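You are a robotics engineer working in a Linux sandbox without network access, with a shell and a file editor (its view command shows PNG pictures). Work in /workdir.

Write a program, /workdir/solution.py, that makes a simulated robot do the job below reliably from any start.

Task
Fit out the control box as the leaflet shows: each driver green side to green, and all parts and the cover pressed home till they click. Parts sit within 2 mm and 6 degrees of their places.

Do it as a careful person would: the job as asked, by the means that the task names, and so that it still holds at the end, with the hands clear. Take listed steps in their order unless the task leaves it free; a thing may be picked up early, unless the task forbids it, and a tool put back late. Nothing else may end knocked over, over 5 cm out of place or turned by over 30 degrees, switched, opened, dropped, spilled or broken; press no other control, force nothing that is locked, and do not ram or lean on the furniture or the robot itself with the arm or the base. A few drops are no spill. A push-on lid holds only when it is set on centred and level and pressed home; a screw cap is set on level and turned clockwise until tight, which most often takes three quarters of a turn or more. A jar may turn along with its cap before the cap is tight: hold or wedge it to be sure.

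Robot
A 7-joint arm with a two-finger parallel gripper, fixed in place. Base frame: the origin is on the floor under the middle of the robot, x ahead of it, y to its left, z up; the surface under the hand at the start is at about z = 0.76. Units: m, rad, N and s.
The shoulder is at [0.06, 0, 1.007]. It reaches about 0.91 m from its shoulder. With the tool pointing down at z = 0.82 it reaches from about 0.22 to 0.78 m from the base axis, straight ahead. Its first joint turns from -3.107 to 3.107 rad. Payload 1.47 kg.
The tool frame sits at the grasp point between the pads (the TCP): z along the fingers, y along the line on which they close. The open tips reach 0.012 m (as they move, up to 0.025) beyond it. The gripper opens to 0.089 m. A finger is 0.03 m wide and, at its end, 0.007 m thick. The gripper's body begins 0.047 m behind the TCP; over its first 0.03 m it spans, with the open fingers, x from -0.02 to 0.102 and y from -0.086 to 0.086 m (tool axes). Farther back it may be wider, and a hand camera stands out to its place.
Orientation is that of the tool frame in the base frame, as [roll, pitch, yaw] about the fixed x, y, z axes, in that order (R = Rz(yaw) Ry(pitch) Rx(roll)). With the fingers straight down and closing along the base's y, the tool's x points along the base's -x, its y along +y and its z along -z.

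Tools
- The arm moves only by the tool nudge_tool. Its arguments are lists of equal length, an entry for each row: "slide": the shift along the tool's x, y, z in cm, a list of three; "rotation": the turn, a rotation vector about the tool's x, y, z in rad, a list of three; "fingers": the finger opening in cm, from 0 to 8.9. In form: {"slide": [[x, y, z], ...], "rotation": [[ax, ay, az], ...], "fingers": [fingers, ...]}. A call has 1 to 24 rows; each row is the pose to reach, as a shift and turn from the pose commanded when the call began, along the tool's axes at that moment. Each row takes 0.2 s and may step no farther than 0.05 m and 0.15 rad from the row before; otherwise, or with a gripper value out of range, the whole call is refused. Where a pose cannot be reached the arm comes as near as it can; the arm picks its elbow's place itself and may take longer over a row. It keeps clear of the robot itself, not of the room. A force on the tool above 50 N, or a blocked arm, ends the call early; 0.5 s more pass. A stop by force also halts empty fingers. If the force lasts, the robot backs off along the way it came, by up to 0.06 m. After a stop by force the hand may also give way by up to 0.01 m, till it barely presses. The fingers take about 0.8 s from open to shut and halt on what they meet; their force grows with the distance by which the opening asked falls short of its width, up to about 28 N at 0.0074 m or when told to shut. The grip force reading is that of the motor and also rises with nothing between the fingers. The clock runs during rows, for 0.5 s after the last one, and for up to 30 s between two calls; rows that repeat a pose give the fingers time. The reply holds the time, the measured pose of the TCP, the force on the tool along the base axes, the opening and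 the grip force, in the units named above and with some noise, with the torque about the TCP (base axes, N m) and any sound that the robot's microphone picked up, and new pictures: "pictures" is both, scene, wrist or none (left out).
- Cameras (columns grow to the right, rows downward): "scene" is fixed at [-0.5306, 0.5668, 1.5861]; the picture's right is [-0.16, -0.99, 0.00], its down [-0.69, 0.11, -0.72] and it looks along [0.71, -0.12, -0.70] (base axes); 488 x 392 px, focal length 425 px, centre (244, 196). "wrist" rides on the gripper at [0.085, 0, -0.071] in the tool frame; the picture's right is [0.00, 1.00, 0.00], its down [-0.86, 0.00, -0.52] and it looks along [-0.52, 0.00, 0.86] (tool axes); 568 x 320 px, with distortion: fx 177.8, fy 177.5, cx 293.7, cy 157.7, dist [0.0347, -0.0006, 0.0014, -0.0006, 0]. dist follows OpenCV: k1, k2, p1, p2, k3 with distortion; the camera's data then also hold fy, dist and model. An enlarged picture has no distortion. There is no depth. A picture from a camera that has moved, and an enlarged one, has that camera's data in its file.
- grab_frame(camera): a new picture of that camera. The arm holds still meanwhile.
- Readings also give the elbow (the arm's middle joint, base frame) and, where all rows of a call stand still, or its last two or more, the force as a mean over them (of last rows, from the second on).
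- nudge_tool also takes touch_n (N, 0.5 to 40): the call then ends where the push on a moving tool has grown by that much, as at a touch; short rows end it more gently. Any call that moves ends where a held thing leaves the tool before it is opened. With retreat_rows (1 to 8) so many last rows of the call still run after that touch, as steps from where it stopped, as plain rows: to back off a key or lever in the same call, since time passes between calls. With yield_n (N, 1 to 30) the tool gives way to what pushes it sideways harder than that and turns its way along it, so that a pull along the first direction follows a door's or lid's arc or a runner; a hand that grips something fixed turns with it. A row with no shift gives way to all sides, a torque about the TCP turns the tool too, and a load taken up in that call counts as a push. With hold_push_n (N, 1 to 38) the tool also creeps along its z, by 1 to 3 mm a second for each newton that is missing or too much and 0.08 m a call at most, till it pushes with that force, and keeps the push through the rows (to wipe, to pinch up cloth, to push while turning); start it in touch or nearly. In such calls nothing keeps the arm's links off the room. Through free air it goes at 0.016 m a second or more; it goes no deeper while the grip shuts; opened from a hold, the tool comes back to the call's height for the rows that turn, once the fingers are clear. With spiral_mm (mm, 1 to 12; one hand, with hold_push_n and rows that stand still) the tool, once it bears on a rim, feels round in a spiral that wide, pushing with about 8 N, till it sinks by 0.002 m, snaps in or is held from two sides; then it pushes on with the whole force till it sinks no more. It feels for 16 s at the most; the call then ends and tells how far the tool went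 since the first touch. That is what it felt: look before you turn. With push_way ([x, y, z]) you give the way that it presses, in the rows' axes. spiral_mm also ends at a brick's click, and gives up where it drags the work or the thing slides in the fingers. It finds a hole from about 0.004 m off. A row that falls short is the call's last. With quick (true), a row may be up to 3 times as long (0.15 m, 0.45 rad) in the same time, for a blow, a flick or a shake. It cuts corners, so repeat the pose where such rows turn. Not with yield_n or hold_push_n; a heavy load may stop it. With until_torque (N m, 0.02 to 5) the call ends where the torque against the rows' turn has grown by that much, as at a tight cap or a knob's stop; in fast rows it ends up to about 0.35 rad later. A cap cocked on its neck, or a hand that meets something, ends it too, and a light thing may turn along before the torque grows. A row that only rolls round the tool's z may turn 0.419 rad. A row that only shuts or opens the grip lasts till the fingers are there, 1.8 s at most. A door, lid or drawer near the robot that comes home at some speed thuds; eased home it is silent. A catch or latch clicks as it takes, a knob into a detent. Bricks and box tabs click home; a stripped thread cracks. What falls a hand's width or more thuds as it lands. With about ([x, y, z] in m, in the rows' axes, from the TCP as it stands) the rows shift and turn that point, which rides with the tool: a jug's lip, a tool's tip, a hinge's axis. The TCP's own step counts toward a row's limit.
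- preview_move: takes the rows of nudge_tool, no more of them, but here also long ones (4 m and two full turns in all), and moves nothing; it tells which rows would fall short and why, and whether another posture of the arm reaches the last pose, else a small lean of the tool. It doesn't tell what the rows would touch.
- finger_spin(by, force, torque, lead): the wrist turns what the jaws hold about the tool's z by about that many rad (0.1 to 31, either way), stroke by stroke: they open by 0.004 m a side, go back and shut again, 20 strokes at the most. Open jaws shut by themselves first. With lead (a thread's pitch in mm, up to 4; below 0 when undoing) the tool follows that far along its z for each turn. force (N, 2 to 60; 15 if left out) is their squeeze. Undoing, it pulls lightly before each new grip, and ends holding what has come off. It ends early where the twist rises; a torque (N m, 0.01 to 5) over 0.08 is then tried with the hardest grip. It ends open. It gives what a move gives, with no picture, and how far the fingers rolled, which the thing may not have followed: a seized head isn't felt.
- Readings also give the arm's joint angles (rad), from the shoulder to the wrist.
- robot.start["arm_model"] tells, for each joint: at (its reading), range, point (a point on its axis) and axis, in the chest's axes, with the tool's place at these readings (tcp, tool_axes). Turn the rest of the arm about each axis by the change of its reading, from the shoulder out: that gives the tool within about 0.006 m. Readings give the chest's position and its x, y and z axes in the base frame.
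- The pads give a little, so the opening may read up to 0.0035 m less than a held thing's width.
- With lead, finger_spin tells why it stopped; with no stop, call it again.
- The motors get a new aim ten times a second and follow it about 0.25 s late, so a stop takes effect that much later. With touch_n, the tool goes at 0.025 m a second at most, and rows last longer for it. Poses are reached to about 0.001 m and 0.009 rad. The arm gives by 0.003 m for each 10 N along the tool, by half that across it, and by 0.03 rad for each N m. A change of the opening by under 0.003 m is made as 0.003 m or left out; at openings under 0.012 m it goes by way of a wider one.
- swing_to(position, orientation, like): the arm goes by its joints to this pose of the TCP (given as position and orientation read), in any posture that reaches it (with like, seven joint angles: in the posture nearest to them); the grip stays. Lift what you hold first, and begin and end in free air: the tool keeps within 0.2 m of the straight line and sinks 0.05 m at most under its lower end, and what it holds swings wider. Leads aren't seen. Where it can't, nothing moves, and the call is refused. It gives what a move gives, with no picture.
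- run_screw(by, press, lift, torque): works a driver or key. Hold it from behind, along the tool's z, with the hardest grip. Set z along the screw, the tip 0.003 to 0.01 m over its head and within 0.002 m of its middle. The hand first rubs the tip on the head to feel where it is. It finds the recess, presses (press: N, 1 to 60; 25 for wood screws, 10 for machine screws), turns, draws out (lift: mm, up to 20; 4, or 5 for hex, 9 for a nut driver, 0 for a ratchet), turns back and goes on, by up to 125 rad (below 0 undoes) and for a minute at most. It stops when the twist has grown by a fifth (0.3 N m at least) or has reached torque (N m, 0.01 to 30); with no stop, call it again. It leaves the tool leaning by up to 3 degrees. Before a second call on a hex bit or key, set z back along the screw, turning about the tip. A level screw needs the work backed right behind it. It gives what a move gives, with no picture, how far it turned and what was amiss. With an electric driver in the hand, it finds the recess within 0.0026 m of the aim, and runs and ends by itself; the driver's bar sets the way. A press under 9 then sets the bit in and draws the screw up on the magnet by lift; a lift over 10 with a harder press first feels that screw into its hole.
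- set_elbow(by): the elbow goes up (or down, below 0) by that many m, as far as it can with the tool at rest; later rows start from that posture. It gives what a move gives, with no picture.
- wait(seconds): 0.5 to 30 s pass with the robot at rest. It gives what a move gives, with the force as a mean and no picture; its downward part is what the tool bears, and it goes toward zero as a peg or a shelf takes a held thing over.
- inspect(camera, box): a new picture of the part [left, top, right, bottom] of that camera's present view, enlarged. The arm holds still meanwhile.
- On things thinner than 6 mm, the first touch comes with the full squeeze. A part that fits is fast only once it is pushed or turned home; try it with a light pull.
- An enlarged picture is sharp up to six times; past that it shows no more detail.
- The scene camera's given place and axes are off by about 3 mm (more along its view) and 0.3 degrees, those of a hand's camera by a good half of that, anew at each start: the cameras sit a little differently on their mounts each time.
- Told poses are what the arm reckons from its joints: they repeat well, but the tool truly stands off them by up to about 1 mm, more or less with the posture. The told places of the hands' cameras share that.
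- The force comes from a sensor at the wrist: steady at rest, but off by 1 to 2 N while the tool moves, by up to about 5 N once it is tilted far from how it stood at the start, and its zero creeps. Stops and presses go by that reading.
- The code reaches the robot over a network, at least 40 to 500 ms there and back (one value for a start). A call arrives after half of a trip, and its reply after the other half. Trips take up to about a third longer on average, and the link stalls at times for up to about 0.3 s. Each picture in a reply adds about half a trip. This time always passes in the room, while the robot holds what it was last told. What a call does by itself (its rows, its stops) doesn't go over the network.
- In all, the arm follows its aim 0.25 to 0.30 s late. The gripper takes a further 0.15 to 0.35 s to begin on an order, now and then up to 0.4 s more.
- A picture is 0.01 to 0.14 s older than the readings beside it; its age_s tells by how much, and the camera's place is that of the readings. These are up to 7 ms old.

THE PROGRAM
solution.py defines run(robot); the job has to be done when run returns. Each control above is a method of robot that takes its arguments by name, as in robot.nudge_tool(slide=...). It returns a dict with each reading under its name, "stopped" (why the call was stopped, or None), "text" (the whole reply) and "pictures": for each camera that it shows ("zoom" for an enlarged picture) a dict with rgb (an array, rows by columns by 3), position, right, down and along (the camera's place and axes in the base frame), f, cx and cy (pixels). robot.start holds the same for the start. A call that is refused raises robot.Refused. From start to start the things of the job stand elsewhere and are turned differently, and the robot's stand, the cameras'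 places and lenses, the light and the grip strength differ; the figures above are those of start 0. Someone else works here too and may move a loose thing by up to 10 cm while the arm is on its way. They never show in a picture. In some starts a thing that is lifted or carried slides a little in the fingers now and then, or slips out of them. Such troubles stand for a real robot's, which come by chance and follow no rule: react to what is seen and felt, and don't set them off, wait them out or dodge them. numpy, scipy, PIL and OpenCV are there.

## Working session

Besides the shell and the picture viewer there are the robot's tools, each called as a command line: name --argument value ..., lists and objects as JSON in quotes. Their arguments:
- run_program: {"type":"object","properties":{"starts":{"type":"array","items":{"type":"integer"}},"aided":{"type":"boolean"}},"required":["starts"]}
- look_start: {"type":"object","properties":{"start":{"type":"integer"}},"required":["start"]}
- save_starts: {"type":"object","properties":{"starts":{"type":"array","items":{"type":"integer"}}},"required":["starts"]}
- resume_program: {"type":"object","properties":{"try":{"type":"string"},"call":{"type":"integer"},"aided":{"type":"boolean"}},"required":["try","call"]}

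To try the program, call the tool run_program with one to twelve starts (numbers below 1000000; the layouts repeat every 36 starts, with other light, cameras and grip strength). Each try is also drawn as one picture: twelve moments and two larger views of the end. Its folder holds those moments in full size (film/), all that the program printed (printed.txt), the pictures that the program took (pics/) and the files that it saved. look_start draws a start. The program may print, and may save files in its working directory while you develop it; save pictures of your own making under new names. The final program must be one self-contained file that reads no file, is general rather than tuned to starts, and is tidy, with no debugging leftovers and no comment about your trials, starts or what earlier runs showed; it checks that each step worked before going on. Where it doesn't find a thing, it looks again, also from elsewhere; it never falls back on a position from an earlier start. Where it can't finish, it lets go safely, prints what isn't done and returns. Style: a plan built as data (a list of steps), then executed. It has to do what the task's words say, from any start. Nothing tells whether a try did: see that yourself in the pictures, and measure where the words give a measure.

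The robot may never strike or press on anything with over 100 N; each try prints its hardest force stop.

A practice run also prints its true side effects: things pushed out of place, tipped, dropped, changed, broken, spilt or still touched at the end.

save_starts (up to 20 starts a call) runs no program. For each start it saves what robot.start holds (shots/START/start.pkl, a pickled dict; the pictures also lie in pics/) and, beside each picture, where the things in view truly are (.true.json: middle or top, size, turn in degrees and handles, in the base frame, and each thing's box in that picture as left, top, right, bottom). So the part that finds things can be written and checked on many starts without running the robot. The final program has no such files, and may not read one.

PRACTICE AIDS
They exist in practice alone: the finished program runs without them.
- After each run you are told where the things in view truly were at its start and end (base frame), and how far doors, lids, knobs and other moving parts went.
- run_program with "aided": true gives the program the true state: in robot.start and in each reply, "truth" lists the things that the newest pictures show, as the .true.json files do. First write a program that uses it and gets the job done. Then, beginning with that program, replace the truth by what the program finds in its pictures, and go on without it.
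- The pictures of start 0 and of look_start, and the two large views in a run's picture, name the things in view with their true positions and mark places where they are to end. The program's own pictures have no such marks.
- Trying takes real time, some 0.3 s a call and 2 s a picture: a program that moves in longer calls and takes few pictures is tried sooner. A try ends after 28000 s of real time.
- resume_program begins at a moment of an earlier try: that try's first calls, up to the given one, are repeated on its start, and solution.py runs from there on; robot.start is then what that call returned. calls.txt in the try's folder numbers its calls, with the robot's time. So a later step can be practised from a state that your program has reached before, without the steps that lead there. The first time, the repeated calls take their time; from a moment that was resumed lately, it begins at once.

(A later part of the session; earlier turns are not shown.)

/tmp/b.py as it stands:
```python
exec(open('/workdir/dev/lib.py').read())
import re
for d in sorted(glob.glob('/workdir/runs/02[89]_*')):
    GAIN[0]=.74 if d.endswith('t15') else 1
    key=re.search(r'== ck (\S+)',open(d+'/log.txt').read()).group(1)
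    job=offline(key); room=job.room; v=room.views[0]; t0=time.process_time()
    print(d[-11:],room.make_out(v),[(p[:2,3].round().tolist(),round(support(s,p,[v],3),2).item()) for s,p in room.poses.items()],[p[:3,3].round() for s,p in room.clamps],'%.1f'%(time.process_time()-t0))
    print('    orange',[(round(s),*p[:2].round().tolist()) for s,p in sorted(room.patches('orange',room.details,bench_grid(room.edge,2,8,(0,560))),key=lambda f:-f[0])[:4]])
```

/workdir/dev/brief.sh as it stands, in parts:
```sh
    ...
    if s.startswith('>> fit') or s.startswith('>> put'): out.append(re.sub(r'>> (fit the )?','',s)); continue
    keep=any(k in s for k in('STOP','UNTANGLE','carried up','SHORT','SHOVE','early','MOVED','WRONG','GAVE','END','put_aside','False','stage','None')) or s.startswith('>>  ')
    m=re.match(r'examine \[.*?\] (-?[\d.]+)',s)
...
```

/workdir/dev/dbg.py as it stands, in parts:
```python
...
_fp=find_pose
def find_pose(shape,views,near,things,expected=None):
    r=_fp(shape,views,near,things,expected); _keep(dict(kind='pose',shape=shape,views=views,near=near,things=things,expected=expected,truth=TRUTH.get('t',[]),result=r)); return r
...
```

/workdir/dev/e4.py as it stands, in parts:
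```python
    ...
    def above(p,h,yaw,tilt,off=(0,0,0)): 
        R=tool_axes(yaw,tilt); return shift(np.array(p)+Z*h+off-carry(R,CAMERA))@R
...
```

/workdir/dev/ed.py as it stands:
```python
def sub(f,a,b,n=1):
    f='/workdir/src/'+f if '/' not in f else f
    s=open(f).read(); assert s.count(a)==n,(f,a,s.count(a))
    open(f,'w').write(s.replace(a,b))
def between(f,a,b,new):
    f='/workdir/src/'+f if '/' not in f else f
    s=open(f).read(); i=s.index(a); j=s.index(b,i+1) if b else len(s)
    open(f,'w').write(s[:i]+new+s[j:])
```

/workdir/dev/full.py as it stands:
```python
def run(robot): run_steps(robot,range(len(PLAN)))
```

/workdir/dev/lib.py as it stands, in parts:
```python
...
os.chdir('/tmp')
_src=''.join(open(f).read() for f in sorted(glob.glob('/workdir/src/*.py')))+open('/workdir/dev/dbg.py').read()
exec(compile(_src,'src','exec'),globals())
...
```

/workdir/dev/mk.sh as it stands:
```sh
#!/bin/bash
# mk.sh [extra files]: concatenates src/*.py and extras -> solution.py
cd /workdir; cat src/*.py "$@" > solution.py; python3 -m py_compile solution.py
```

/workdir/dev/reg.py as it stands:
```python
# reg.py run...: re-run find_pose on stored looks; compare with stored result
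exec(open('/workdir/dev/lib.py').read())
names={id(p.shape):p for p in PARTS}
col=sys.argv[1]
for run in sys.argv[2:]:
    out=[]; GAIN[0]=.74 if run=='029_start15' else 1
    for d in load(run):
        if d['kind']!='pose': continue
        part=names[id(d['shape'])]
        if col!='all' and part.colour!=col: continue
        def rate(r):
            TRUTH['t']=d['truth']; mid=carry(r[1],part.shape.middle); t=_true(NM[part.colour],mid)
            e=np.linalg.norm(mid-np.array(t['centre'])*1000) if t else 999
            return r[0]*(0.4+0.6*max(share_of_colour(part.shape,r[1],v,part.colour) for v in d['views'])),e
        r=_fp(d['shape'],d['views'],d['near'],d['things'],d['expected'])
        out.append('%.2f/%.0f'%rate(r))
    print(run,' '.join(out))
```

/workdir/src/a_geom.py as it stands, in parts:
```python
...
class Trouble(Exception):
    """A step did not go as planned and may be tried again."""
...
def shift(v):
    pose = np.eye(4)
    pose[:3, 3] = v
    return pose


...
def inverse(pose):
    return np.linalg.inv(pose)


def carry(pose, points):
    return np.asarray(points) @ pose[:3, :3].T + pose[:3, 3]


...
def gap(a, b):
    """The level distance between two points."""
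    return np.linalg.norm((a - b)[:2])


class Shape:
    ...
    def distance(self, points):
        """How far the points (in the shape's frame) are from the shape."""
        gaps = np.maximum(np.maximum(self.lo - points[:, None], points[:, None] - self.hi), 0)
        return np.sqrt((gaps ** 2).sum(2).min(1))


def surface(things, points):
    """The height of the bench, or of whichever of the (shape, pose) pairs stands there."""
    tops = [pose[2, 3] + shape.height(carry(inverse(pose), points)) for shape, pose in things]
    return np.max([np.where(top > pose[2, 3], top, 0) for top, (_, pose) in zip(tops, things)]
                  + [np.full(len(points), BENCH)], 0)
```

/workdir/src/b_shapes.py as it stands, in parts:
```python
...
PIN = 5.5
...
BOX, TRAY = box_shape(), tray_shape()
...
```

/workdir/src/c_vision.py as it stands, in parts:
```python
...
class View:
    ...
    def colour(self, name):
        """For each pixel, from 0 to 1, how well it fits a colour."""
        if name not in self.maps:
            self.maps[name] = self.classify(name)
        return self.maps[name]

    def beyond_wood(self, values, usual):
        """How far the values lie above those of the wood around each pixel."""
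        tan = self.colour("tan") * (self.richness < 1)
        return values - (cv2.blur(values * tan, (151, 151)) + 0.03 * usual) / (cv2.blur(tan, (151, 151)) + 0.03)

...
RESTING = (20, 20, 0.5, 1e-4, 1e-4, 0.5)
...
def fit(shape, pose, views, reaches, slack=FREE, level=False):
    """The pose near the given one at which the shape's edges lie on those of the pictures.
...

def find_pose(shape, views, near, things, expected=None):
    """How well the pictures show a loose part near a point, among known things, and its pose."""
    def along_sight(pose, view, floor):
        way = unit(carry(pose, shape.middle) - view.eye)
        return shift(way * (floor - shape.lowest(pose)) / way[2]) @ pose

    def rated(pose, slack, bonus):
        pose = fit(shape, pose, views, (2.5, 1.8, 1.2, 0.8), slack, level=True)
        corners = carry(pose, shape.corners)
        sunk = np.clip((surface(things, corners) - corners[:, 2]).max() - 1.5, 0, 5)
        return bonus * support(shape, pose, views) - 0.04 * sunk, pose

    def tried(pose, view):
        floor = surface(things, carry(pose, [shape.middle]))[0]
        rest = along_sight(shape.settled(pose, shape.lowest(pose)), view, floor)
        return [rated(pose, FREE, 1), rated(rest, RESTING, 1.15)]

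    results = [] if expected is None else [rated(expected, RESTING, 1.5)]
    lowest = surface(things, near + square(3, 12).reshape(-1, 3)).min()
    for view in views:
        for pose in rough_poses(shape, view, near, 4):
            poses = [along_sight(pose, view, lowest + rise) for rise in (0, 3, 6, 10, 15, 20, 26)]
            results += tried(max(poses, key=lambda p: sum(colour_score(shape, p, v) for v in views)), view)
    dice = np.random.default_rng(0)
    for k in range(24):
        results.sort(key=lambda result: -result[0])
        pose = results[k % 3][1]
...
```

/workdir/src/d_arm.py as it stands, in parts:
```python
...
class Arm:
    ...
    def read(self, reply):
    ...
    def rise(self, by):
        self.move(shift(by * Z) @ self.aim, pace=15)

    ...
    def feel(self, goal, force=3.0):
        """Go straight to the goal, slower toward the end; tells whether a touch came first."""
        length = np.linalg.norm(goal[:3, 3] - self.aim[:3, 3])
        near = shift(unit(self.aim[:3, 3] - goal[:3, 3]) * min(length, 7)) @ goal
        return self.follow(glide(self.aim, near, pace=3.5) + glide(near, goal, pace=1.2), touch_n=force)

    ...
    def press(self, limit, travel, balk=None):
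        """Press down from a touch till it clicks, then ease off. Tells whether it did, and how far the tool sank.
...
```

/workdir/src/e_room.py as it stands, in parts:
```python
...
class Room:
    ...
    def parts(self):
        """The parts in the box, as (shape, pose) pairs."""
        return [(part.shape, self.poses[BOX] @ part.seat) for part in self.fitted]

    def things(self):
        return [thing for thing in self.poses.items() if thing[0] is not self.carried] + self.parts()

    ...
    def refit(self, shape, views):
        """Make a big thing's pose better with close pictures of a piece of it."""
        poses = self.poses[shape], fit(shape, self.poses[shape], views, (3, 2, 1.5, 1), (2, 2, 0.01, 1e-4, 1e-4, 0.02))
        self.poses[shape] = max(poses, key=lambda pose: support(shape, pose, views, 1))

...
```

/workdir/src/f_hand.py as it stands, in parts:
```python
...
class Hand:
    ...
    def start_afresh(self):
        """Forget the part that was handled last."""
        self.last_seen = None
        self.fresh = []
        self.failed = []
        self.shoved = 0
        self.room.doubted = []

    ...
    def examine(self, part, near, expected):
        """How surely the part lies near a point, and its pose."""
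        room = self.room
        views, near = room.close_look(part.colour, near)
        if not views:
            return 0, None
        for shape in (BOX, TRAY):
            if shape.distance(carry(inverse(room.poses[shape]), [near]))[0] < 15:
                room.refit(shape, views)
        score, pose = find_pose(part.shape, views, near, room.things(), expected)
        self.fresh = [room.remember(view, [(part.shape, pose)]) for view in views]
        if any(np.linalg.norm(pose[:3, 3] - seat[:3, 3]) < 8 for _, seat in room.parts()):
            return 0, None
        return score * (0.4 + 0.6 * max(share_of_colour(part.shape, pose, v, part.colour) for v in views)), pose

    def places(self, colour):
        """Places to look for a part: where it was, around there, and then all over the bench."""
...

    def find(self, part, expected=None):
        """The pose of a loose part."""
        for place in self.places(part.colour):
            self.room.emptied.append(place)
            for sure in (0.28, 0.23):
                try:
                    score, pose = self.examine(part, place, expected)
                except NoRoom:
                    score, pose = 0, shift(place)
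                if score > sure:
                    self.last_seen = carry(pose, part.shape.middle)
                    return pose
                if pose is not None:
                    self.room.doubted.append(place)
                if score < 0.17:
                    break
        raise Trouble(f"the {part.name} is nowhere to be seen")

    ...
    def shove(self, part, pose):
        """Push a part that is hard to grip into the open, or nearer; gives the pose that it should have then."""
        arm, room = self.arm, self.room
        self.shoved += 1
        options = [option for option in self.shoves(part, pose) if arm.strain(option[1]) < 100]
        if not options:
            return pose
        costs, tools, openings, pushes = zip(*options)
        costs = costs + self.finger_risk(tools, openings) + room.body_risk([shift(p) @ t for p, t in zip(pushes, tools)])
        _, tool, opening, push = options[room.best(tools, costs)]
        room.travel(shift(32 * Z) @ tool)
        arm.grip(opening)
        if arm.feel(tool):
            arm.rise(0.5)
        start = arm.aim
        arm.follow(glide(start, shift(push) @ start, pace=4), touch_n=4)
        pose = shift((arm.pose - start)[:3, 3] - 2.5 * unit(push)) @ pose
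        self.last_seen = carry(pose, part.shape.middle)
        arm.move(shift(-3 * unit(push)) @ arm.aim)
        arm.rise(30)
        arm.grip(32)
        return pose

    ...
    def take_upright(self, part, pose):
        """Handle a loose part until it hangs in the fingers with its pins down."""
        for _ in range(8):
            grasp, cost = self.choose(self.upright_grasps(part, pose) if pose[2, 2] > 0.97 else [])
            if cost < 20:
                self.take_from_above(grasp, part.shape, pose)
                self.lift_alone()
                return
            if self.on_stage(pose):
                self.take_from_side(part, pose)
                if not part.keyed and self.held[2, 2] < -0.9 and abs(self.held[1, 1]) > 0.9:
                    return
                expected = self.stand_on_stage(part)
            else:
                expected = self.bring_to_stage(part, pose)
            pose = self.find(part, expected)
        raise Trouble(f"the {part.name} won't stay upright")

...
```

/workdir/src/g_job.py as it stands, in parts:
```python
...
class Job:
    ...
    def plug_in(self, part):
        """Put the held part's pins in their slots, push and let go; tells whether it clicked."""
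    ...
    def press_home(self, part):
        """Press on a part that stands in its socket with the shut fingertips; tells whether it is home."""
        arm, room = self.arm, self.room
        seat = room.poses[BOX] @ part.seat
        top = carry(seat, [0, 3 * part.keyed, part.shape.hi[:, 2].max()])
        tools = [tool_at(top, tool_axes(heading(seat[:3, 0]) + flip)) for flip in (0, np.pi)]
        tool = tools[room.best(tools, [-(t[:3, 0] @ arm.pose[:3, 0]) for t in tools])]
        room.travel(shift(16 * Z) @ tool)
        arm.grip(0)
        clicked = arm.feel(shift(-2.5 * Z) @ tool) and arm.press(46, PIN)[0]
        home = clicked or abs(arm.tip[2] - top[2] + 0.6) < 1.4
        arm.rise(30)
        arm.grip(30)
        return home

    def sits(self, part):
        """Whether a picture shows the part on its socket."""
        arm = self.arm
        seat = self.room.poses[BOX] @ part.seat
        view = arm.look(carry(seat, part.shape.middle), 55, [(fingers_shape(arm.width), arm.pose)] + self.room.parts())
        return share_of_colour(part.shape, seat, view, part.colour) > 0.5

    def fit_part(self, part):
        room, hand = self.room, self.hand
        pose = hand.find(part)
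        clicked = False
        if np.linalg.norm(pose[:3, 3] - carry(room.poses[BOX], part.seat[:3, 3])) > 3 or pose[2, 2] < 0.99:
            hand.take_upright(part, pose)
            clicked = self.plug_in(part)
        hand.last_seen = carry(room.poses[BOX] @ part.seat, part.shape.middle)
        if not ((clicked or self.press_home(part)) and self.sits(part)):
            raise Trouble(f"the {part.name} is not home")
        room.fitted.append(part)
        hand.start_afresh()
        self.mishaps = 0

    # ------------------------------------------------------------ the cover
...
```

```bash
cd /workdir; cat > /tmp/e.py <<'E'
exec(open('/workdir/dev/ed.py').read())
sub('c_vision.py','self.colour("tan") * (self.richness < 1)','self.colour("tan") * (np.abs(self.richness - 0.89) < 0.11)')
# seat hypothesis
sub('c_vision.py','def find_pose(shape, views, near, things, expected=None):','def find_pose(shape, views, near, things, expected):')
sub('c_vision.py','''    def rated(pose, slack, bonus):
        pose = fit(shape, pose, views, (2.5, 1.8, 1.2, 0.8), slack, level=True)
        corners = carry(pose, shape.corners)
        sunk = np.clip((surface(things, corners) - corners[:, 2]).max() - 1.5, 0, 5)
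''','''    def rated(pose, slack, bonus, give=1.5):
        pose = fit(shape, pose, views, (2.5, 1.8, 1.2, 0.8), slack, level=True)
        corners = carry(pose, shape.corners)
        sunk = np.clip((surface(things, corners) - corners[:, 2]).max() - give, 0, 5)
''')
sub('c_vision.py','''    results = [] if expected is None else [rated(expected, RESTING, 1.5)]
''','''    results = [rated(pose, RESTING, 1.5, PIN + 1.5) for pose in expected]
''')
between('f_hand.py','''        for shape in (BOX, TRAY):
            if shape.distance''','''        self.fresh = [''','''        for shape in (BOX, TRAY):
            if shape.distance(carry(inverse(room.poses[shape]), [near]))[0] < 15:
                room.refit(shape, views)
        seat = room.poses[BOX] @ part.seat
        if gap(near, seat[:3, 3]) < 20:
            expected = [shift(rise * Z) @ seat for rise in (0, 2.7, PIN)]
            for view in views:
                view.others = room.parts() + [(BOX, room.poses[BOX])]
        score, pose = find_pose(part.shape, views, near, room.things(), expected)
''')
sub('f_hand.py','def find(self, part, expected=None):','def find(self, part, expected=()):')
sub('f_hand.py','pose = self.find(part, expected)','pose = self.find(part, [expected])')
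between('g_job.py','''        clicked = arm.feel(shift(-2.5''','''        arm.rise(30)''','''        home = False
        if arm.feel(shift(-3 * Z) @ tool) and arm.tip[2] < top[2] + PIN + 4:
            home = arm.press(46, PIN)[0] or abs(arm.tip[2] - top[2] + 0.6) < 1.4
''')
between('g_job.py','''        pose = hand.find(part)
''','''        room.fitted.append''','''        pose = hand.find(part)
        astray = inverse(room.poses[BOX] @ part.seat) @ pose
        clicked = False
        if gap(astray[:3, 3], 0) > 2 or astray[2, 3] > 4 or astray[2, 2] < 0.99 or abs(astray[0, 0]) < 0.99:
            hand.take_upright(part, pose)
            clicked = self.plug_in(part)
        hand.last_seen = carry(room.poses[BOX] @ part.seat, part.shape.middle)
        # Two of three signs must agree: the click, the picture and the height of the part's top.
        signs = clicked + (clicked and self.sits(part))
        if signs < 2 and not (self.press_home(part) and (clicked or self.sits(part))):
            raise Trouble(f"the {part.name} is not home")
''')
sub('/workdir/dev/dbg.py','things,expected=None):','things,expected):')
sub('/workdir/dev/reg.py',"        r=_fp(d['shape'],d['views'],d['near'],d['things'],d['expected'])","""        ex=d['expected']; ex=[] if ex is None else [ex] if isinstance(ex,np.ndarray) else ex
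        box=[t for t in d['things'] if t[0] is BOX][0]; seat=box[1]@part.seat
        if gap(d['near'],seat[:3,3])<20:
            ex=[shift(r*Z)@seat for r in (0,2.7,PIN)]
            for v in d['views']: v.others=list(v.others)+[box]
        r=_fp(d['shape'],d['views'],d['near'],d['things'],ex)""")
E
python3 /tmp/e.py; python3 dev/reg.py orange 029_start12 | cut -c1-200 & python3 /tmp/b.py | grep orange; wait
```

```text
    orange [(254, 486.0, 56.0), (46, 738.0, 350.0), (42, 746.0, 136.0), (30, 742.0, 156.0)]
    orange [(222, 434.0, 324.0), (18, 710.0, 274.0), (11, 694.0, 150.0), (10, 674.0, 302.0)]
    orange [(129, 766.0, -18.0), (81, 768.0, -6.0), (65, 626.0, 260.0), (52, 838.0, 200.0)]
    orange [(243, 556.0, -90.0), (33, 738.0, 204.0), (26, 758.0, -70.0), (24, 788.0, 202.0)]
    orange [(234, 638.0, 48.0), (232, 638.0, 48.0), (52, 626.0, 48.0), (46, 626.0, 48.0)]
    orange [(245, 498.0, 221.0), (23, 746.0, 3.0), (21, 762.0, 123.0), (11, 711.0, -70.0)]
    orange [(165, 618.0, -130.0), (41, 798.0, 38.0), (38, 788.0, 256.0), (37, 760.0, -22.0)]
    orange [(196, 672.0, 230.0), (33, 670.0, 78.0), (25, 750.0, 80.0), (25, 710.0, 30.0)]
029_start12 0.43/1 0.56/1 0.51/0 0.39/0 0.35/1 0.04/121 0.06/229 0.02/286 0.03/275 0.07/340 0.02/366 0.11/338 0.05/223 0.03/366 0.03/373 0.40/1 0.34/0 0.02/392 0.08/121 0.05/101 0.06/220 0.05/220 0.04
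```

```bash
cd /workdir; cat > /tmp/e.py <<'E'
exec(open('/workdir/dev/ed.py').read())
between('g_job.py','''        astray = inverse''','''            raise Trouble(f"the {part.name} is not home")''','''        off = inverse(room.poses[BOX] @ part.seat) @ pose
        seen, clicked = gap(off[:3, 3], 0) < 2 and off[2, 3] < 4 and min(off[2, 2], abs(off[0, 0])) > 0.99, False
        if not seen:
            hand.take_upright(part, pose)
            clicked = self.plug_in(part)
        hand.last_seen = carry(room.poses[BOX] @ part.seat, part.shape.middle)
        # Two of three signs must agree: the click, a picture, and a press from above.
        if not ((clicked and self.sits(part)) or (self.press_home(part) and (clicked or seen or self.sits(part)))):
''')
E
python3 /tmp/e.py; bash dev/mk.sh dev/dbg.py dev/full.py
```

```text
(no output)
```

run_program --starts '[16,17,18,19,13,12]' --aided true

```text
start 16: the program ran to its end; ended at 1307 s after 609 calls; force stops 0; side effects: none; picture: runs/030_start16/film.png
truly, at the start (base frame, m): control box middle [0.556, 0.08, 0.774], turned -76.0 degrees; motor driver middle [0.587, 0.199, 0.771], turned -43.0 degrees; motor driver middle [0.44, -0.026, 0.767], turned -105.0 degrees; motor driver middle [0.638, 0.304, 0.767], turned 15.0 degrees; extruder driver middle [0.53, 0.369, 0.772], turned 115.0 degrees; ten-amp fuse middle [0.593, 0.235, 0.767], turned 0.0 degrees; twenty-amp fuse middle [0.46, 0.171, 0.762], turned -83.0 degrees; bed relay middle [0.447, 0.244, 0.768], turned -153.0 degrees; fan cover middle [0.557, -0.215, 0.789], turned 96.0 degrees; tweezers middle [0.67, -0.285, 0.763], turned -2.0 degrees; spliced lead middle [0.71, -0.35, 0.764], turned -80.0 degrees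; sensor board middle [0.685, -0.16, 0.764], turned -85.0 degrees; heat gun trigger middle [0.785, -0.485, 0.868], slid to -0.0 (shut 0.0, open 0.008); heat gun middle [0.775, -0.485, 0.857], turned -90.0 degrees; blinker board middle [0.75, -0.18, 0.764], turned -102.0 degrees
truly, at the end (base frame, m): control box middle [0.556, 0.08, 0.774], turned -77.0 degrees; motor driver middle [0.57, 0.129, 0.794], turned -77.0 degrees; motor driver middle [0.584, 0.071, 0.793], turned -77.0 degrees; motor driver middle [0.577, 0.1, 0.793], turned -77.0 degrees; extruder driver middle [0.59, 0.042, 0.792], turned -76.0 degrees; ten-amp fuse middle [0.525, 0.119, 0.791], turned -77.0 degrees; twenty-amp fuse middle [0.531, 0.091, 0.79], turned -77.0 degrees; bed relay middle [0.539, 0.06, 0.797], turned 104.0 degrees; fan cover middle [0.556, 0.08, 0.806], turned 103.0 degrees; flux brush middle [0.665, 0.09, 0.769], turned -90.0 degrees; test cradle clamp middle [0.75, 0.057, 0.847], turned to 105.0 degrees (shut 0.0, open 105.0); lithium cell middle [0.698, 0.169, 0.769], turned -85.0 degrees; test cradle middle [0.755, -0.01, 0.776], turned -90.0 degrees; antistatic holder middle [0.542, 0.29, 0.766], turned -90.0 degrees; lithium cell middle [0.761, 0.159, 0.769], turned -85.0 degrees; black banana plug middle [0.793, 0.01, 0.793], turned -90.0 degrees
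truly, parts that move: heat gun trigger slides from 0 (shut) to 8 (open) mm: -0 at the start, -0 to -0 on the way, -0 at the end; test cradle clamp turns from 0 (shut) to 105 (open) degrees: 105 at the start, 105 to 105 on the way, 105 at the end

start 17: the program ran to its end; ended at 1127 s after 558 calls; force stops 1, the hardest at 50 N; side effects: none; picture: runs/030_start17/film.png
truly, at the start (base frame, m): control box middle [0.581, -0.133, 0.774], turned -95.0 degrees; motor driver middle [0.542, 0.028, 0.767], turned 158.0 degrees; motor driver middle [0.673, -0.008, 0.767], turned -37.0 degrees; motor driver middle [0.695, -0.063, 0.767], turned -68.0 degrees; extruder driver middle [0.609, 0.003, 0.767], turned 163.0 degrees; ten-amp fuse middle [0.536, 0.086, 0.762], turned 79.0 degrees; twenty-amp fuse middle [0.726, 0.14, 0.762], turned 151.0 degrees; bed relay middle [0.727, -0.001, 0.768], turned -177.0 degrees; fan cover middle [0.622, -0.373, 0.789], turned 27.0 degrees; antistatic holder middle [0.642, 0.14, 0.766], turned -90.0 degrees
truly, at the end (base frame, m): control box middle [0.581, -0.133, 0.774], turned -95.0 degrees; motor driver middle [0.605, -0.15, 0.793], turned -95.0 degrees; motor driver middle [0.61, -0.09, 0.793], turned -95.0 degrees; motor driver middle [0.607, -0.12, 0.793], turned -95.0 degrees; extruder driver middle [0.602, -0.18, 0.793], turned -95.0 degrees; ten-amp fuse middle [0.564, -0.086, 0.791], turned -94.0 degrees; bed relay middle [0.559, -0.147, 0.797], turned 85.0 degrees; fan cover middle [0.581, -0.133, 0.806], turned 85.0 degrees; flux brush middle [0.765, -0.06, 0.769], turned -90.0 degrees; test cradle clamp middle [0.85, -0.093, 0.847], turned to 105.0 degrees (shut 0.0,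 open 105.0); lithium cell middle [0.798, 0.019, 0.769], turned -85.0 degrees; sensor board middle [0.785, -0.31, 0.764], turned -85.0 degrees; test cradle middle [0.855, -0.16, 0.776], turned -90.0 degrees; antistatic holder middle [0.642, 0.14, 0.766], turned -90.0 degrees; lithium cell middle [0.861, 0.009, 0.769], turned -85.0 degrees; black test lead middle [0.912, -0.099, 0.775]
truly, parts that move: test cradle clamp turns from 0 (shut) to 105 (open) degrees: 105 at the start, 105 to 105 on the way, 105 at the end; bench power supply volts dial turns from 0 (shut) to 270 (open) degrees: 0 at the start, 0 to 0 on the way, 0 at the end; soldering station power switch turns from -12 (shut) to 12 (open) degrees: -12 at the start, -12 to -12 on the way, -12 at the end; soldering station heat dial turns from 0 (shut) to 180 (open) degrees: 0 at the start, 0 to 0 on the way, 0 at the end

start 18: the program ran to its end; ended at 2065 s after 920 calls; force stops 1, the hardest at 50 N; side effects: none; picture: runs/030_start18/film.png
truly, at the start (base frame, m): control box middle [0.581, 0.031, 0.774], turned -85.0 degrees; motor driver middle [0.655, 0.271, 0.768], turned 120.0 degrees; motor driver middle [0.45, 0.251, 0.767], turned 10.0 degrees; motor driver middle [0.529, 0.336, 0.768], turned 69.0 degrees; extruder driver middle [0.443, 0.326, 0.767], turned 78.0 degrees; ten-amp fuse middle [0.499, 0.023, 0.762], turned -58.0 degrees; twenty-amp fuse middle [0.424, 0.008, 0.762], turned -180.0 degrees; bed relay middle [0.629, 0.216, 0.768], turned 59.0 degrees; fan cover middle [0.535, -0.232, 0.789], turned 109.0 degrees; flux brush middle [0.665, 0.04, 0.769], turned -90.0 degrees; test cradle clamp middle [0.75, 0.007, 0.847], turned to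 105.0 degrees (shut 0.0, open 105.0); antistatic holder middle [0.542, 0.24, 0.766], turned -90.0 degrees; lithium cell middle [0.698, 0.119, 0.769], turned -85.0 degrees; test cradle middle [0.755, -0.06, 0.776], turned -90.0 degrees; lithium cell middle [0.761, 0.109, 0.769], turned -85.0 degrees; black banana plug middle [0.793, -0.04, 0.793], turned -90.0 degrees
truly, at the end (base frame, m): control box middle [0.581, 0.031, 0.774], turned -85.0 degrees; motor driver middle [0.604, 0.048, 0.794], turned -85.0 degrees; motor driver middle [0.601, 0.079, 0.793], turned -84.0 degrees; motor driver middle [0.607, 0.019, 0.793], turned -84.0 degrees; extruder driver middle [0.61, -0.011, 0.792], turned -84.0 degrees; ten-amp fuse middle [0.555, 0.074, 0.79], turned -85.0 degrees; bed relay middle [0.561, 0.014, 0.797], turned 96.0 degrees; fan cover middle [0.581, 0.031, 0.806], turned 96.0 degrees; flux brush middle [0.665, 0.04, 0.769], turned -90.0 degrees; test cradle clamp middle [0.75, 0.007, 0.847], turned to 105.0 degrees (shut 0.0, open 105.0); lithium cell middle [0.698, 0.119, 0.769], turned -85.0 degrees; test cradle middle [0.755, -0.06, 0.776], turned -90.0 degrees; lithium cell middle [0.761, 0.109, 0.769], turned -85.0 degrees; antistatic holder middle [0.542, 0.24, 0.766], turned -90.0 degrees; red banana plug middle [0.793, -0.08, 0.793], turned -90.0 degrees; black test lead middle [0.812, 0.001, 0.775]
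truly, parts that move: test cradle clamp turns from 0 (shut) to 105 (open) degrees: 105 at the start, 105 to 105 on the way, 105 at the end; soldering station power switch turns from -12 (shut) to 12 (open) degrees: -12 at the start, -12 to -12 on the way, -12 at the end; soldering station heat dial turns from 0 (shut) to 180 (open) degrees: 0 at the start, 0 to 0 on the way, 0 at the end; heat gun trigger slides from 0 (shut) to 8 (open) mm: -0 at the start, -0 to -0 on the way, -0 at the end; bench power supply power switch turns from -12 (shut) to 12 (open) degrees: -12 at the start, -12 to -12 on the way, -12 at the end; bench power supply volts dial turns from 0 (shut) to 270 (open) degrees: 0 at the start, 0 to 0 on the way, 0 at the end

start 19: the program ran to its end; ended at 1162 s after 615 calls; force stops 0; side effects: none; picture: runs/030_start19/film.png
truly, at the start (base frame, m): control box middle [0.723, -0.121, 0.774], turned -91.0 degrees; motor driver middle [0.778, -0.014, 0.767], turned -97.0 degrees; motor driver middle [0.589, -0.029, 0.767], turned -77.0 degrees; motor driver middle [0.795, 0.163, 0.767], turned 71.0 degrees; extruder driver middle [0.648, 0.001, 0.772], turned 135.0 degrees; ten-amp fuse middle [0.6, -0.069, 0.762], turned -9.0 degrees; twenty-amp fuse middle [0.775, 0.048, 0.762], turned -64.0 degrees; bed relay middle [0.601, 0.184, 0.768], turned 91.0 degrees; fan cover middle [0.705, -0.293, 0.789], turned -105.0 degrees
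truly, at the end (base frame, m): control box middle [0.708, -0.117, 0.774], turned -91.0 degrees; motor driver middle [0.734, -0.072, 0.793], turned -91.0 degrees; motor driver middle [0.733, -0.102, 0.793], turned -91.0 degrees; motor driver middle [0.733, -0.132, 0.793], turned -91.0 degrees; extruder driver middle [0.732, -0.162, 0.793], turned -90.0 degrees; ten-amp fuse middle [0.687, -0.071, 0.79], turned -91.0 degrees; twenty-amp fuse middle [0.687, -0.099, 0.79], turned -90.0 degrees; bed relay middle [0.687, -0.132, 0.797], turned 89.0 degrees; fan cover middle [0.708, -0.117, 0.806], turned -91.0 degrees; flux brush middle [0.815, -0.11, 0.769], turned -90.0 degrees; test cradle clamp middle [0.9, -0.143, 0.847], turned to 105.0 degrees (shut 0.0, open 105.0); lithium cell middle [0.848, -0.031, 0.769], turned -85.0 degrees; antistatic holder middle [0.674, 0.089, 0.766], turned -86.0 degrees; lithium cell middle [0.911, -0.041, 0.769], turned -85.0 degrees; test cradle middle [0.905, -0.21, 0.776], turned -90.0 degrees; black banana plug middle [0.943, -0.19, 0.793], turned -90.0 degrees
truly, parts that move: test cradle clamp turns from 0 (shut) to 105 (open) degrees: 105 at the start, 105 to 105 on the way, 105 at the end; soldering station power switch turns from -12 (shut) to 12 (open) degrees: -12 at the start, -12 to -12 on the way, -12 at the end; soldering station heat dial turns from 0 (shut) to 180 (open) degrees: 0 at the start, 0 to 0 on the way, 0 at the end

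start 13: the program ran to its end; ended at 1699 s after 728 calls; force stops 0; side effects: none; picture: runs/030_start13/film.png
truly, at the start (base frame, m): control box middle [0.607, -0.06, 0.774], turned -90.0 degrees; motor driver middle [0.767, -0.045, 0.767], turned 63.0 degrees; motor driver middle [0.52, 0.033, 0.767], turned 40.0 degrees; motor driver middle [0.519, 0.111, 0.767], turned 17.0 degrees; extruder driver middle [0.493, 0.218, 0.767], turned 78.0 degrees; ten-amp fuse middle [0.703, 0.144, 0.762], turned 38.0 degrees; twenty-amp fuse middle [0.586, -0.194, 0.762], turned 175.0 degrees; bed relay middle [0.494, -0.04, 0.768], turned 123.0 degrees; fan cover middle [0.558, -0.325, 0.789], turned -21.0 degrees
truly, at the end (base frame, m): control box middle [0.607, -0.06, 0.774], turned -90.0 degrees; motor driver middle [0.632, -0.075, 0.793], turned -90.0 degrees; motor driver middle [0.632, -0.015, 0.793], turned -90.0 degrees; motor driver middle [0.632, -0.045, 0.792], turned -90.0 degrees; extruder driver middle [0.632, -0.105, 0.793], turned -90.0 degrees; ten-amp fuse middle [0.586, -0.015, 0.79], turned -90.0 degrees; bed relay middle [0.586, -0.076, 0.797], turned 90.0 degrees; fan cover middle [0.607, -0.06, 0.806], turned 90.0 degrees; flux brush middle [0.715, -0.06, 0.769], turned -90.0 degrees; test cradle clamp middle [0.8, -0.093, 0.847], turned to 105.0 degrees (shut 0.0, open 105.0); lithium cell middle [0.748, 0.02, 0.769], turned -85.0 degrees; antistatic holder middle [0.592, 0.14, 0.766], turned -90.0 degrees; lithium cell middle [0.811, 0.009, 0.769], turned -85.0 degrees; test cradle middle [0.805, -0.16, 0.776], turned -90.0 degrees; driver board middle [0.755, 0.14, 0.764], turned -82.0 degrees; black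 test lead middle [0.862, -0.099, 0.775]
truly, parts that move: test cradle clamp turns from 0 (shut) to 105 (open) degrees: 105 at the start, 100.3 to 105 on the way, 105 at the end; soldering station power switch turns from -12 (shut) to 12 (open) degrees: -12 at the start, -12 to -12 on the way, -12 at the end; reflow hot plate power switch turns from -12 (shut) to 12 (open) degrees: -12 at the start, -12 to -12 on the way, -12 at the end; bench power supply volts dial turns from 0 (shut) to 270 (open) degrees: 0 at the start, 0 to 0 on the way, 0 at the end; soldering station heat dial turns from 0 (shut) to 180 (open) degrees: 0 at the start, 0 to 0 on the way, 0 at the end

start 12: the program ran to its end; ended at 1143 s after 554 calls; force stops 1, the hardest at 50 N; side effects: none; picture: runs/030_start12/film.png
truly, at the start (base frame, m): control box middle [0.608, -0.053, 0.774], turned 90.0 degrees; motor driver middle [0.693, 0.135, 0.767], turned -170.0 degrees; motor driver middle [0.506, 0.132, 0.767], turned -3.0 degrees; motor driver middle [0.583, 0.111, 0.772], turned -32.0 degrees; extruder driver middle [0.642, 0.048, 0.77], turned -98.0 degrees; ten-amp fuse middle [0.7, -0.009, 0.762], turned -8.0 degrees; twenty-amp fuse middle [0.486, 0.033, 0.762], turned 99.0 degrees; bed relay middle [0.52, -0.113, 0.768], turned -67.0 degrees; fan cover middle [0.586, -0.29, 0.789], turned -41.0 degrees; antistatic holder middle [0.592, 0.14, 0.766], turned -90.0 degrees
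truly, at the end (base frame, m): control box middle [0.607, -0.053, 0.774], turned 90.0 degrees; motor driver middle [0.582, -0.098, 0.793], turned 90.0 degrees; motor driver middle [0.582, -0.038, 0.793], turned 90.0 degrees; motor driver middle [0.582, -0.068, 0.793], turned 90.0 degrees; extruder driver middle [0.582, -0.008, 0.793], turned 89.0 degrees; ten-amp fuse middle [0.628, -0.098, 0.79], turned 90.0 degrees; twenty-amp fuse middle [0.628, -0.07, 0.79], turned 90.0 degrees; bed relay middle [0.628, -0.038, 0.797], turned -90.0 degrees; fan cover middle [0.607, -0.053, 0.806], turned -90.0 degrees; flux brush middle [0.715, -0.065, 0.769], turned -90.0 degrees; test cradle clamp middle [0.8, -0.093, 0.847], turned to 105.0 degrees (shut 0.0, open 105.0); lithium cell middle [0.748, 0.019, 0.769], turned -85.0 degrees; antistatic holder middle [0.592, 0.14, 0.766], turned -90.0 degrees; lithium cell middle [0.811, 0.009, 0.769], turned -85.0 degrees; test cradle middle [0.805, -0.16, 0.776], turned -90.0 degrees; driver board middle [0.755, 0.14, 0.764], turned -82.0 degrees
truly, parts that move: test cradle clamp turns from 0 (shut) to 105 (open) degrees: 105 at the start, 105 to 105 on the way, 105 at the end; heat gun trigger slides from 0 (shut) to 8 (open) mm: -0 at the start, -0 to -0 on the way, -0 at the end
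```

```bash
cd /workdir; sed -i "s/'carried up',//" dev/brief.sh; bash dev/brief.sh 030 | grep -v "^[A-Za-z0-9 ]*\[t=" ; grep -h "carried up" runs/030*/log.txt | awk '{printf "%s ", $4}'
```

```text
#### 030_start12
    stage [ 502. -420.  760.] head 0.30 edge [440.   0. 760.] cover [ 584. -289.  760.] box [608. -53. 760.] mount [ 0.5 -1.  -0.7]
    STOP stopped in row 3: the force on the tool passed its limit at 50 N (the  ['heard: snap'] tip [582.  -8. 788.] F [ 1.85 -0.53 24.38] w 20.5
    early touch 19.4 [1.1 0.2 0.4]
    >>   the fingers came down on something [t=712 call 343]
    held 0.43 d [ 1.8  0.2 -2.1] [ 0.   4.7 -0. ] pic 43
    early touch 9.8 [ 2.  -0.3 -1.8]
    >> END cpu 102 rss 400 [(-1, -1), (-1, -1), (-1, -1)] [t=1143 call 554]
#### 030_start13
    stage [ 506. -440.  760.] head 0.30 edge [444.   0. 760.] cover [ 556. -320.  760.] box [607. -60. 760.] mount [ 2.7 -0.  -1.4]
    examine [520.  34. 768.] 0.35 [516.  29. 768.] tilt 102 head 41 err 0.5,0 pic 0
    early touch 13.6 [-1.   0.6  1.1]
    >>   the fingers came down on something [t=426 call 189]
    grasp 8.3 tip [768. -40. 761.] z [ 0.  0. -1.] cam 1.4 open 36/26 cov 0.85 strain 1.8 risk 0.0 2.3
    early touch 23.9 [-0.3  0.5  0.4]
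    >>   the fingers came down on something [t=471 call 205]
    SHOVE [765. -50. 768.] -> [765. -64. 769.] z [ 0.  0. -1.]
    early touch 15.0 [-0.7  0.5  0.9]
    >>   the fingers came down on something [t=561 call 238]
    early touch 23.3 [-0.9 -0.1  1. ]
    ...
    examine [498. 222. 768.] 0.34 [492. 212. 768.] tilt 102 head 79 err 0.4,0 pic 26
    STOP stopped in row 10: the held thing left the tool; the commanded pose is [] tip [ 570. -366.  839.] F [-1.  -0.5  0.1] w 0.0
    >>   stopped in row 10: the held thing left the tool [t=1103 call 453]
    examine [ 557. -366.  768.] 0.00   pic 34
    >>   the fingers don't hold it as they should [t=1277 call 535]
    STOP stopped in row 10: the held thing left the tool; the commanded pose is [] tip [ 573. -240.  836.] F [-0.5 -0.1  0.4] w 0.0
    >>   stopped in row 10: the held thing left the tool [t=1318 call 552]
    examine [ 571. -239.  768.] 0.00   pic 42
    SHOVE [ 479. -235.  761.] -> [ 494. -235.  761.] z [ 0. -0. -1.]
    held 0.51 d [ 1.9 -0.5 -2.3] [ 0.1  3.2 -0.1] pic 52
    held 0.19 d [-0.3  0.2 -5.9] [ 0.6  0.5 -0.3] pic 57
    early touch 7.1 [-0.6 -0.1 -0.1]
    >> END cpu 156 rss 407 [(-1, -1), (-1, -1), (-1, -1)] [t=1699 call 728]
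#### 030_start16
    stage [ 450. -400.  760.] head 0.30 edge [388.   0. 760.] cover [ 555. -217.  760.] box [556.  80. 760.] mount [-0.3 -1.6 -1.5]
    SHOVE [590. 237. 768.] -> [605. 237. 767.] z [ 0.   -0.39 -0.92]
    >>   the fingers caught hold of something else [t=952 call 431]
    held 0.57 d [ 1.3 -0.1 -1.6] [ 0.1  2.4 -0. ] pic 44
    early touch 11.5 [ 0.4  0.3 -1.2]
    press (False, np.float64(1.8)) z0 825.0 0.5@2 1.0@6 1.2@8 1.3@12 1.7@15 2.1@18 2.1@22 2.1@25 2.2@29 2.2@32 2.5@36 2.4@39 2.4@41 2.4@41 2.3@44 2.3@46 side 3
    early touch 8.8 [ 0.3  1.5 -2.3]
    >> END cpu 110 rss 405 [(-1, -1), (-1, -1), (-1, -1)] [t=1306 call 609]
#### 030_start17
    stage [546. 180. 760.] head -0.75 edge [496.   0. 760.] cover [ 624. -370.  760.] box [ 582. -132.  760.] mount [ 1.3  1.4 -1.9]
    STOP stopped in row 2: the force on the tool passed its limit at 50 N (the  ['heard: snap'] tip [ 607. -120.  788.] F [ 0.5 -0.2 -0.3] w 20.400000000000002
    held 0.52 d [-1.3  0.4 -2.4] [ 0.1 -3.9  0.1] pic 43
    early touch 9.7 [ 1.6 -0.4 -2.9]
    >> END cpu 107 rss 402 [(-1, -1), (-1, -1), (-1, -1)] [t=1127 call 558]
#### 030_start18
    stage [ 454. -420.  760.] head 0.30 edge [392.   0. 760.] cover [ 535. -236.  760.] box [581.  31. 760.] mount [-0.5  0.2  4.1]
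    STOP stopped in row 14: the held thing left the tool; the commanded pose is ['heard: thud'] tip [526. 200. 842.] F [ 0.1 -0.1  0. ] w 0.0
    >>   stopped in row 14: the held thing left the tool [t=85 call 41]
    examine [528. 204. 768.] 0.00   pic 0
    STOP stopped in row 4: the held thing left the tool; the commanded pose is  [] tip [ 512. -421.  831.] F [ 0.2  0.1 -0.3] w 0.0
    >>   stopped in row 4: the held thing left the tool [t=238 call 107]
    STOP stopped in row 3: the force on the tool passed its limit at 50 N (the  ['heard: snap'] tip [601.  79. 788.] F [-2.21 -1.21 46.38] w 20.400000000000002
    SHORT 89 0.41 q [-0.26  1.35  0.12  0.43  2.35 -1.67 -1.14] twist -2.12 tip [ 517. -284.  848.] call 206
    >>   the arm fell short [t=455 call 206]
    UNTANGLE [-0.26  1.3   0.12  0.47  2.35 -1.67 -1.14] -> [-0.12  0.1  -0.13  1.4   0.01  1.64 -0.01]
    early touch 16.7 [0.2 0.3 0.6]
    put_aside
    examine [ 449. -421.  768.] 0.35 [ 455. -420.  771.] tilt 120 head -159 err 0.5,1 pic 13
    examine [ 463. -420.  777.] 0.34 [ 493. -420.  770.] tilt 84 head -4 err 1.7,-11 WRONG pic 14
    examine [626. 214. 768.] 0.10 [636. 213. 774.] tilt 95 head -105 err 134.0,94 pic 21
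    examine [ 678. -196.  768.] 0.00   pic 21
    examine [ 683. -197.  768.] 0.05 [ 688. -222.  772.] tilt 114 head -71 err 289.0,111 pic 22
    examine [ 743. -209.  768.] 0.15 [ 766. -224.  771.] tilt 86 head -97 err 321.4,83 pic 23
    grasp 18.9 tip [534. 356. 768.] z [ 0.2   0.16 -0.97] cam -1.5 open 33/28 cov 0.24 strain 0.4 risk 1.2 4.2
    early touch 32.4 [ 0.2 -0.5 -0.4]
    SHOVE [539. 360. 768.] -> [525. 363. 769.] z [ 0. -0. -1.]
    grasp 16.1 tip [535. 352. 767.] z [ 0.21  0.01 -0.98] cam -1.5 open 38/28 cov 0.42 strain 0.4 risk 0.0 7.1
    early touch 32.1 [ 0.3 -0.3 -0.4]
    ...
    >>   the fingers don't hold it as they should [t=1498 call 644]
    early touch 16.3 [ 0.6 -1.1 -0.2]
    put_aside
    STOP stopped in row 11: the held thing left the tool; the commanded pose is [] tip [505. -82. 837.] F [ 0.8 -0.5 -0.1] w 0.0
    >>   stopped in row 11: the held thing left the tool [t=1753 call 768]
    early touch 8.0 [ 1.1 -0.6 -1.4]
    >> END cpu 188 rss 407 [(-1, -1), (-1, -1), (-1, -1)] [t=2064 call 920]
#### 030_start19
    stage [ 606. -440.  760.] head 0.45 edge [544.   0. 760.] cover [ 706. -296.  760.] box [ 723. -121.  760.] mount [-1.8  0.4  0.3]
    MOVED control box [ 723. -121.  774.] -> [ 708. -116.  774.] call 32
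    examine [798. 162. 768.] 0.32 [793. 157. 768.] tilt 102 head 70 err 1.2,0 pic 15
    >>   out of reach [t=414 call 219]
    early touch 9.6 [-0.1  1.1 -0.2]
    put_aside
    >>   the fingers don't hold it as they should [t=877 call 456]
    examine [774.  48. 762.] 0.00   pic 36
    held 0.52 d [-1.9 -0.2 -2. ] [ 0.2 -3.   0.1] pic 45
    early touch 7.7 [0.9 0.6 0.3]
    >> END cpu 110 rss 405 [(-1, -1), (-1, -1), (-1, -1)] [t=1162 call 615]
114 114 130 128 152 114 126 126 127 126 114 157 364 333 151 114 114 
```

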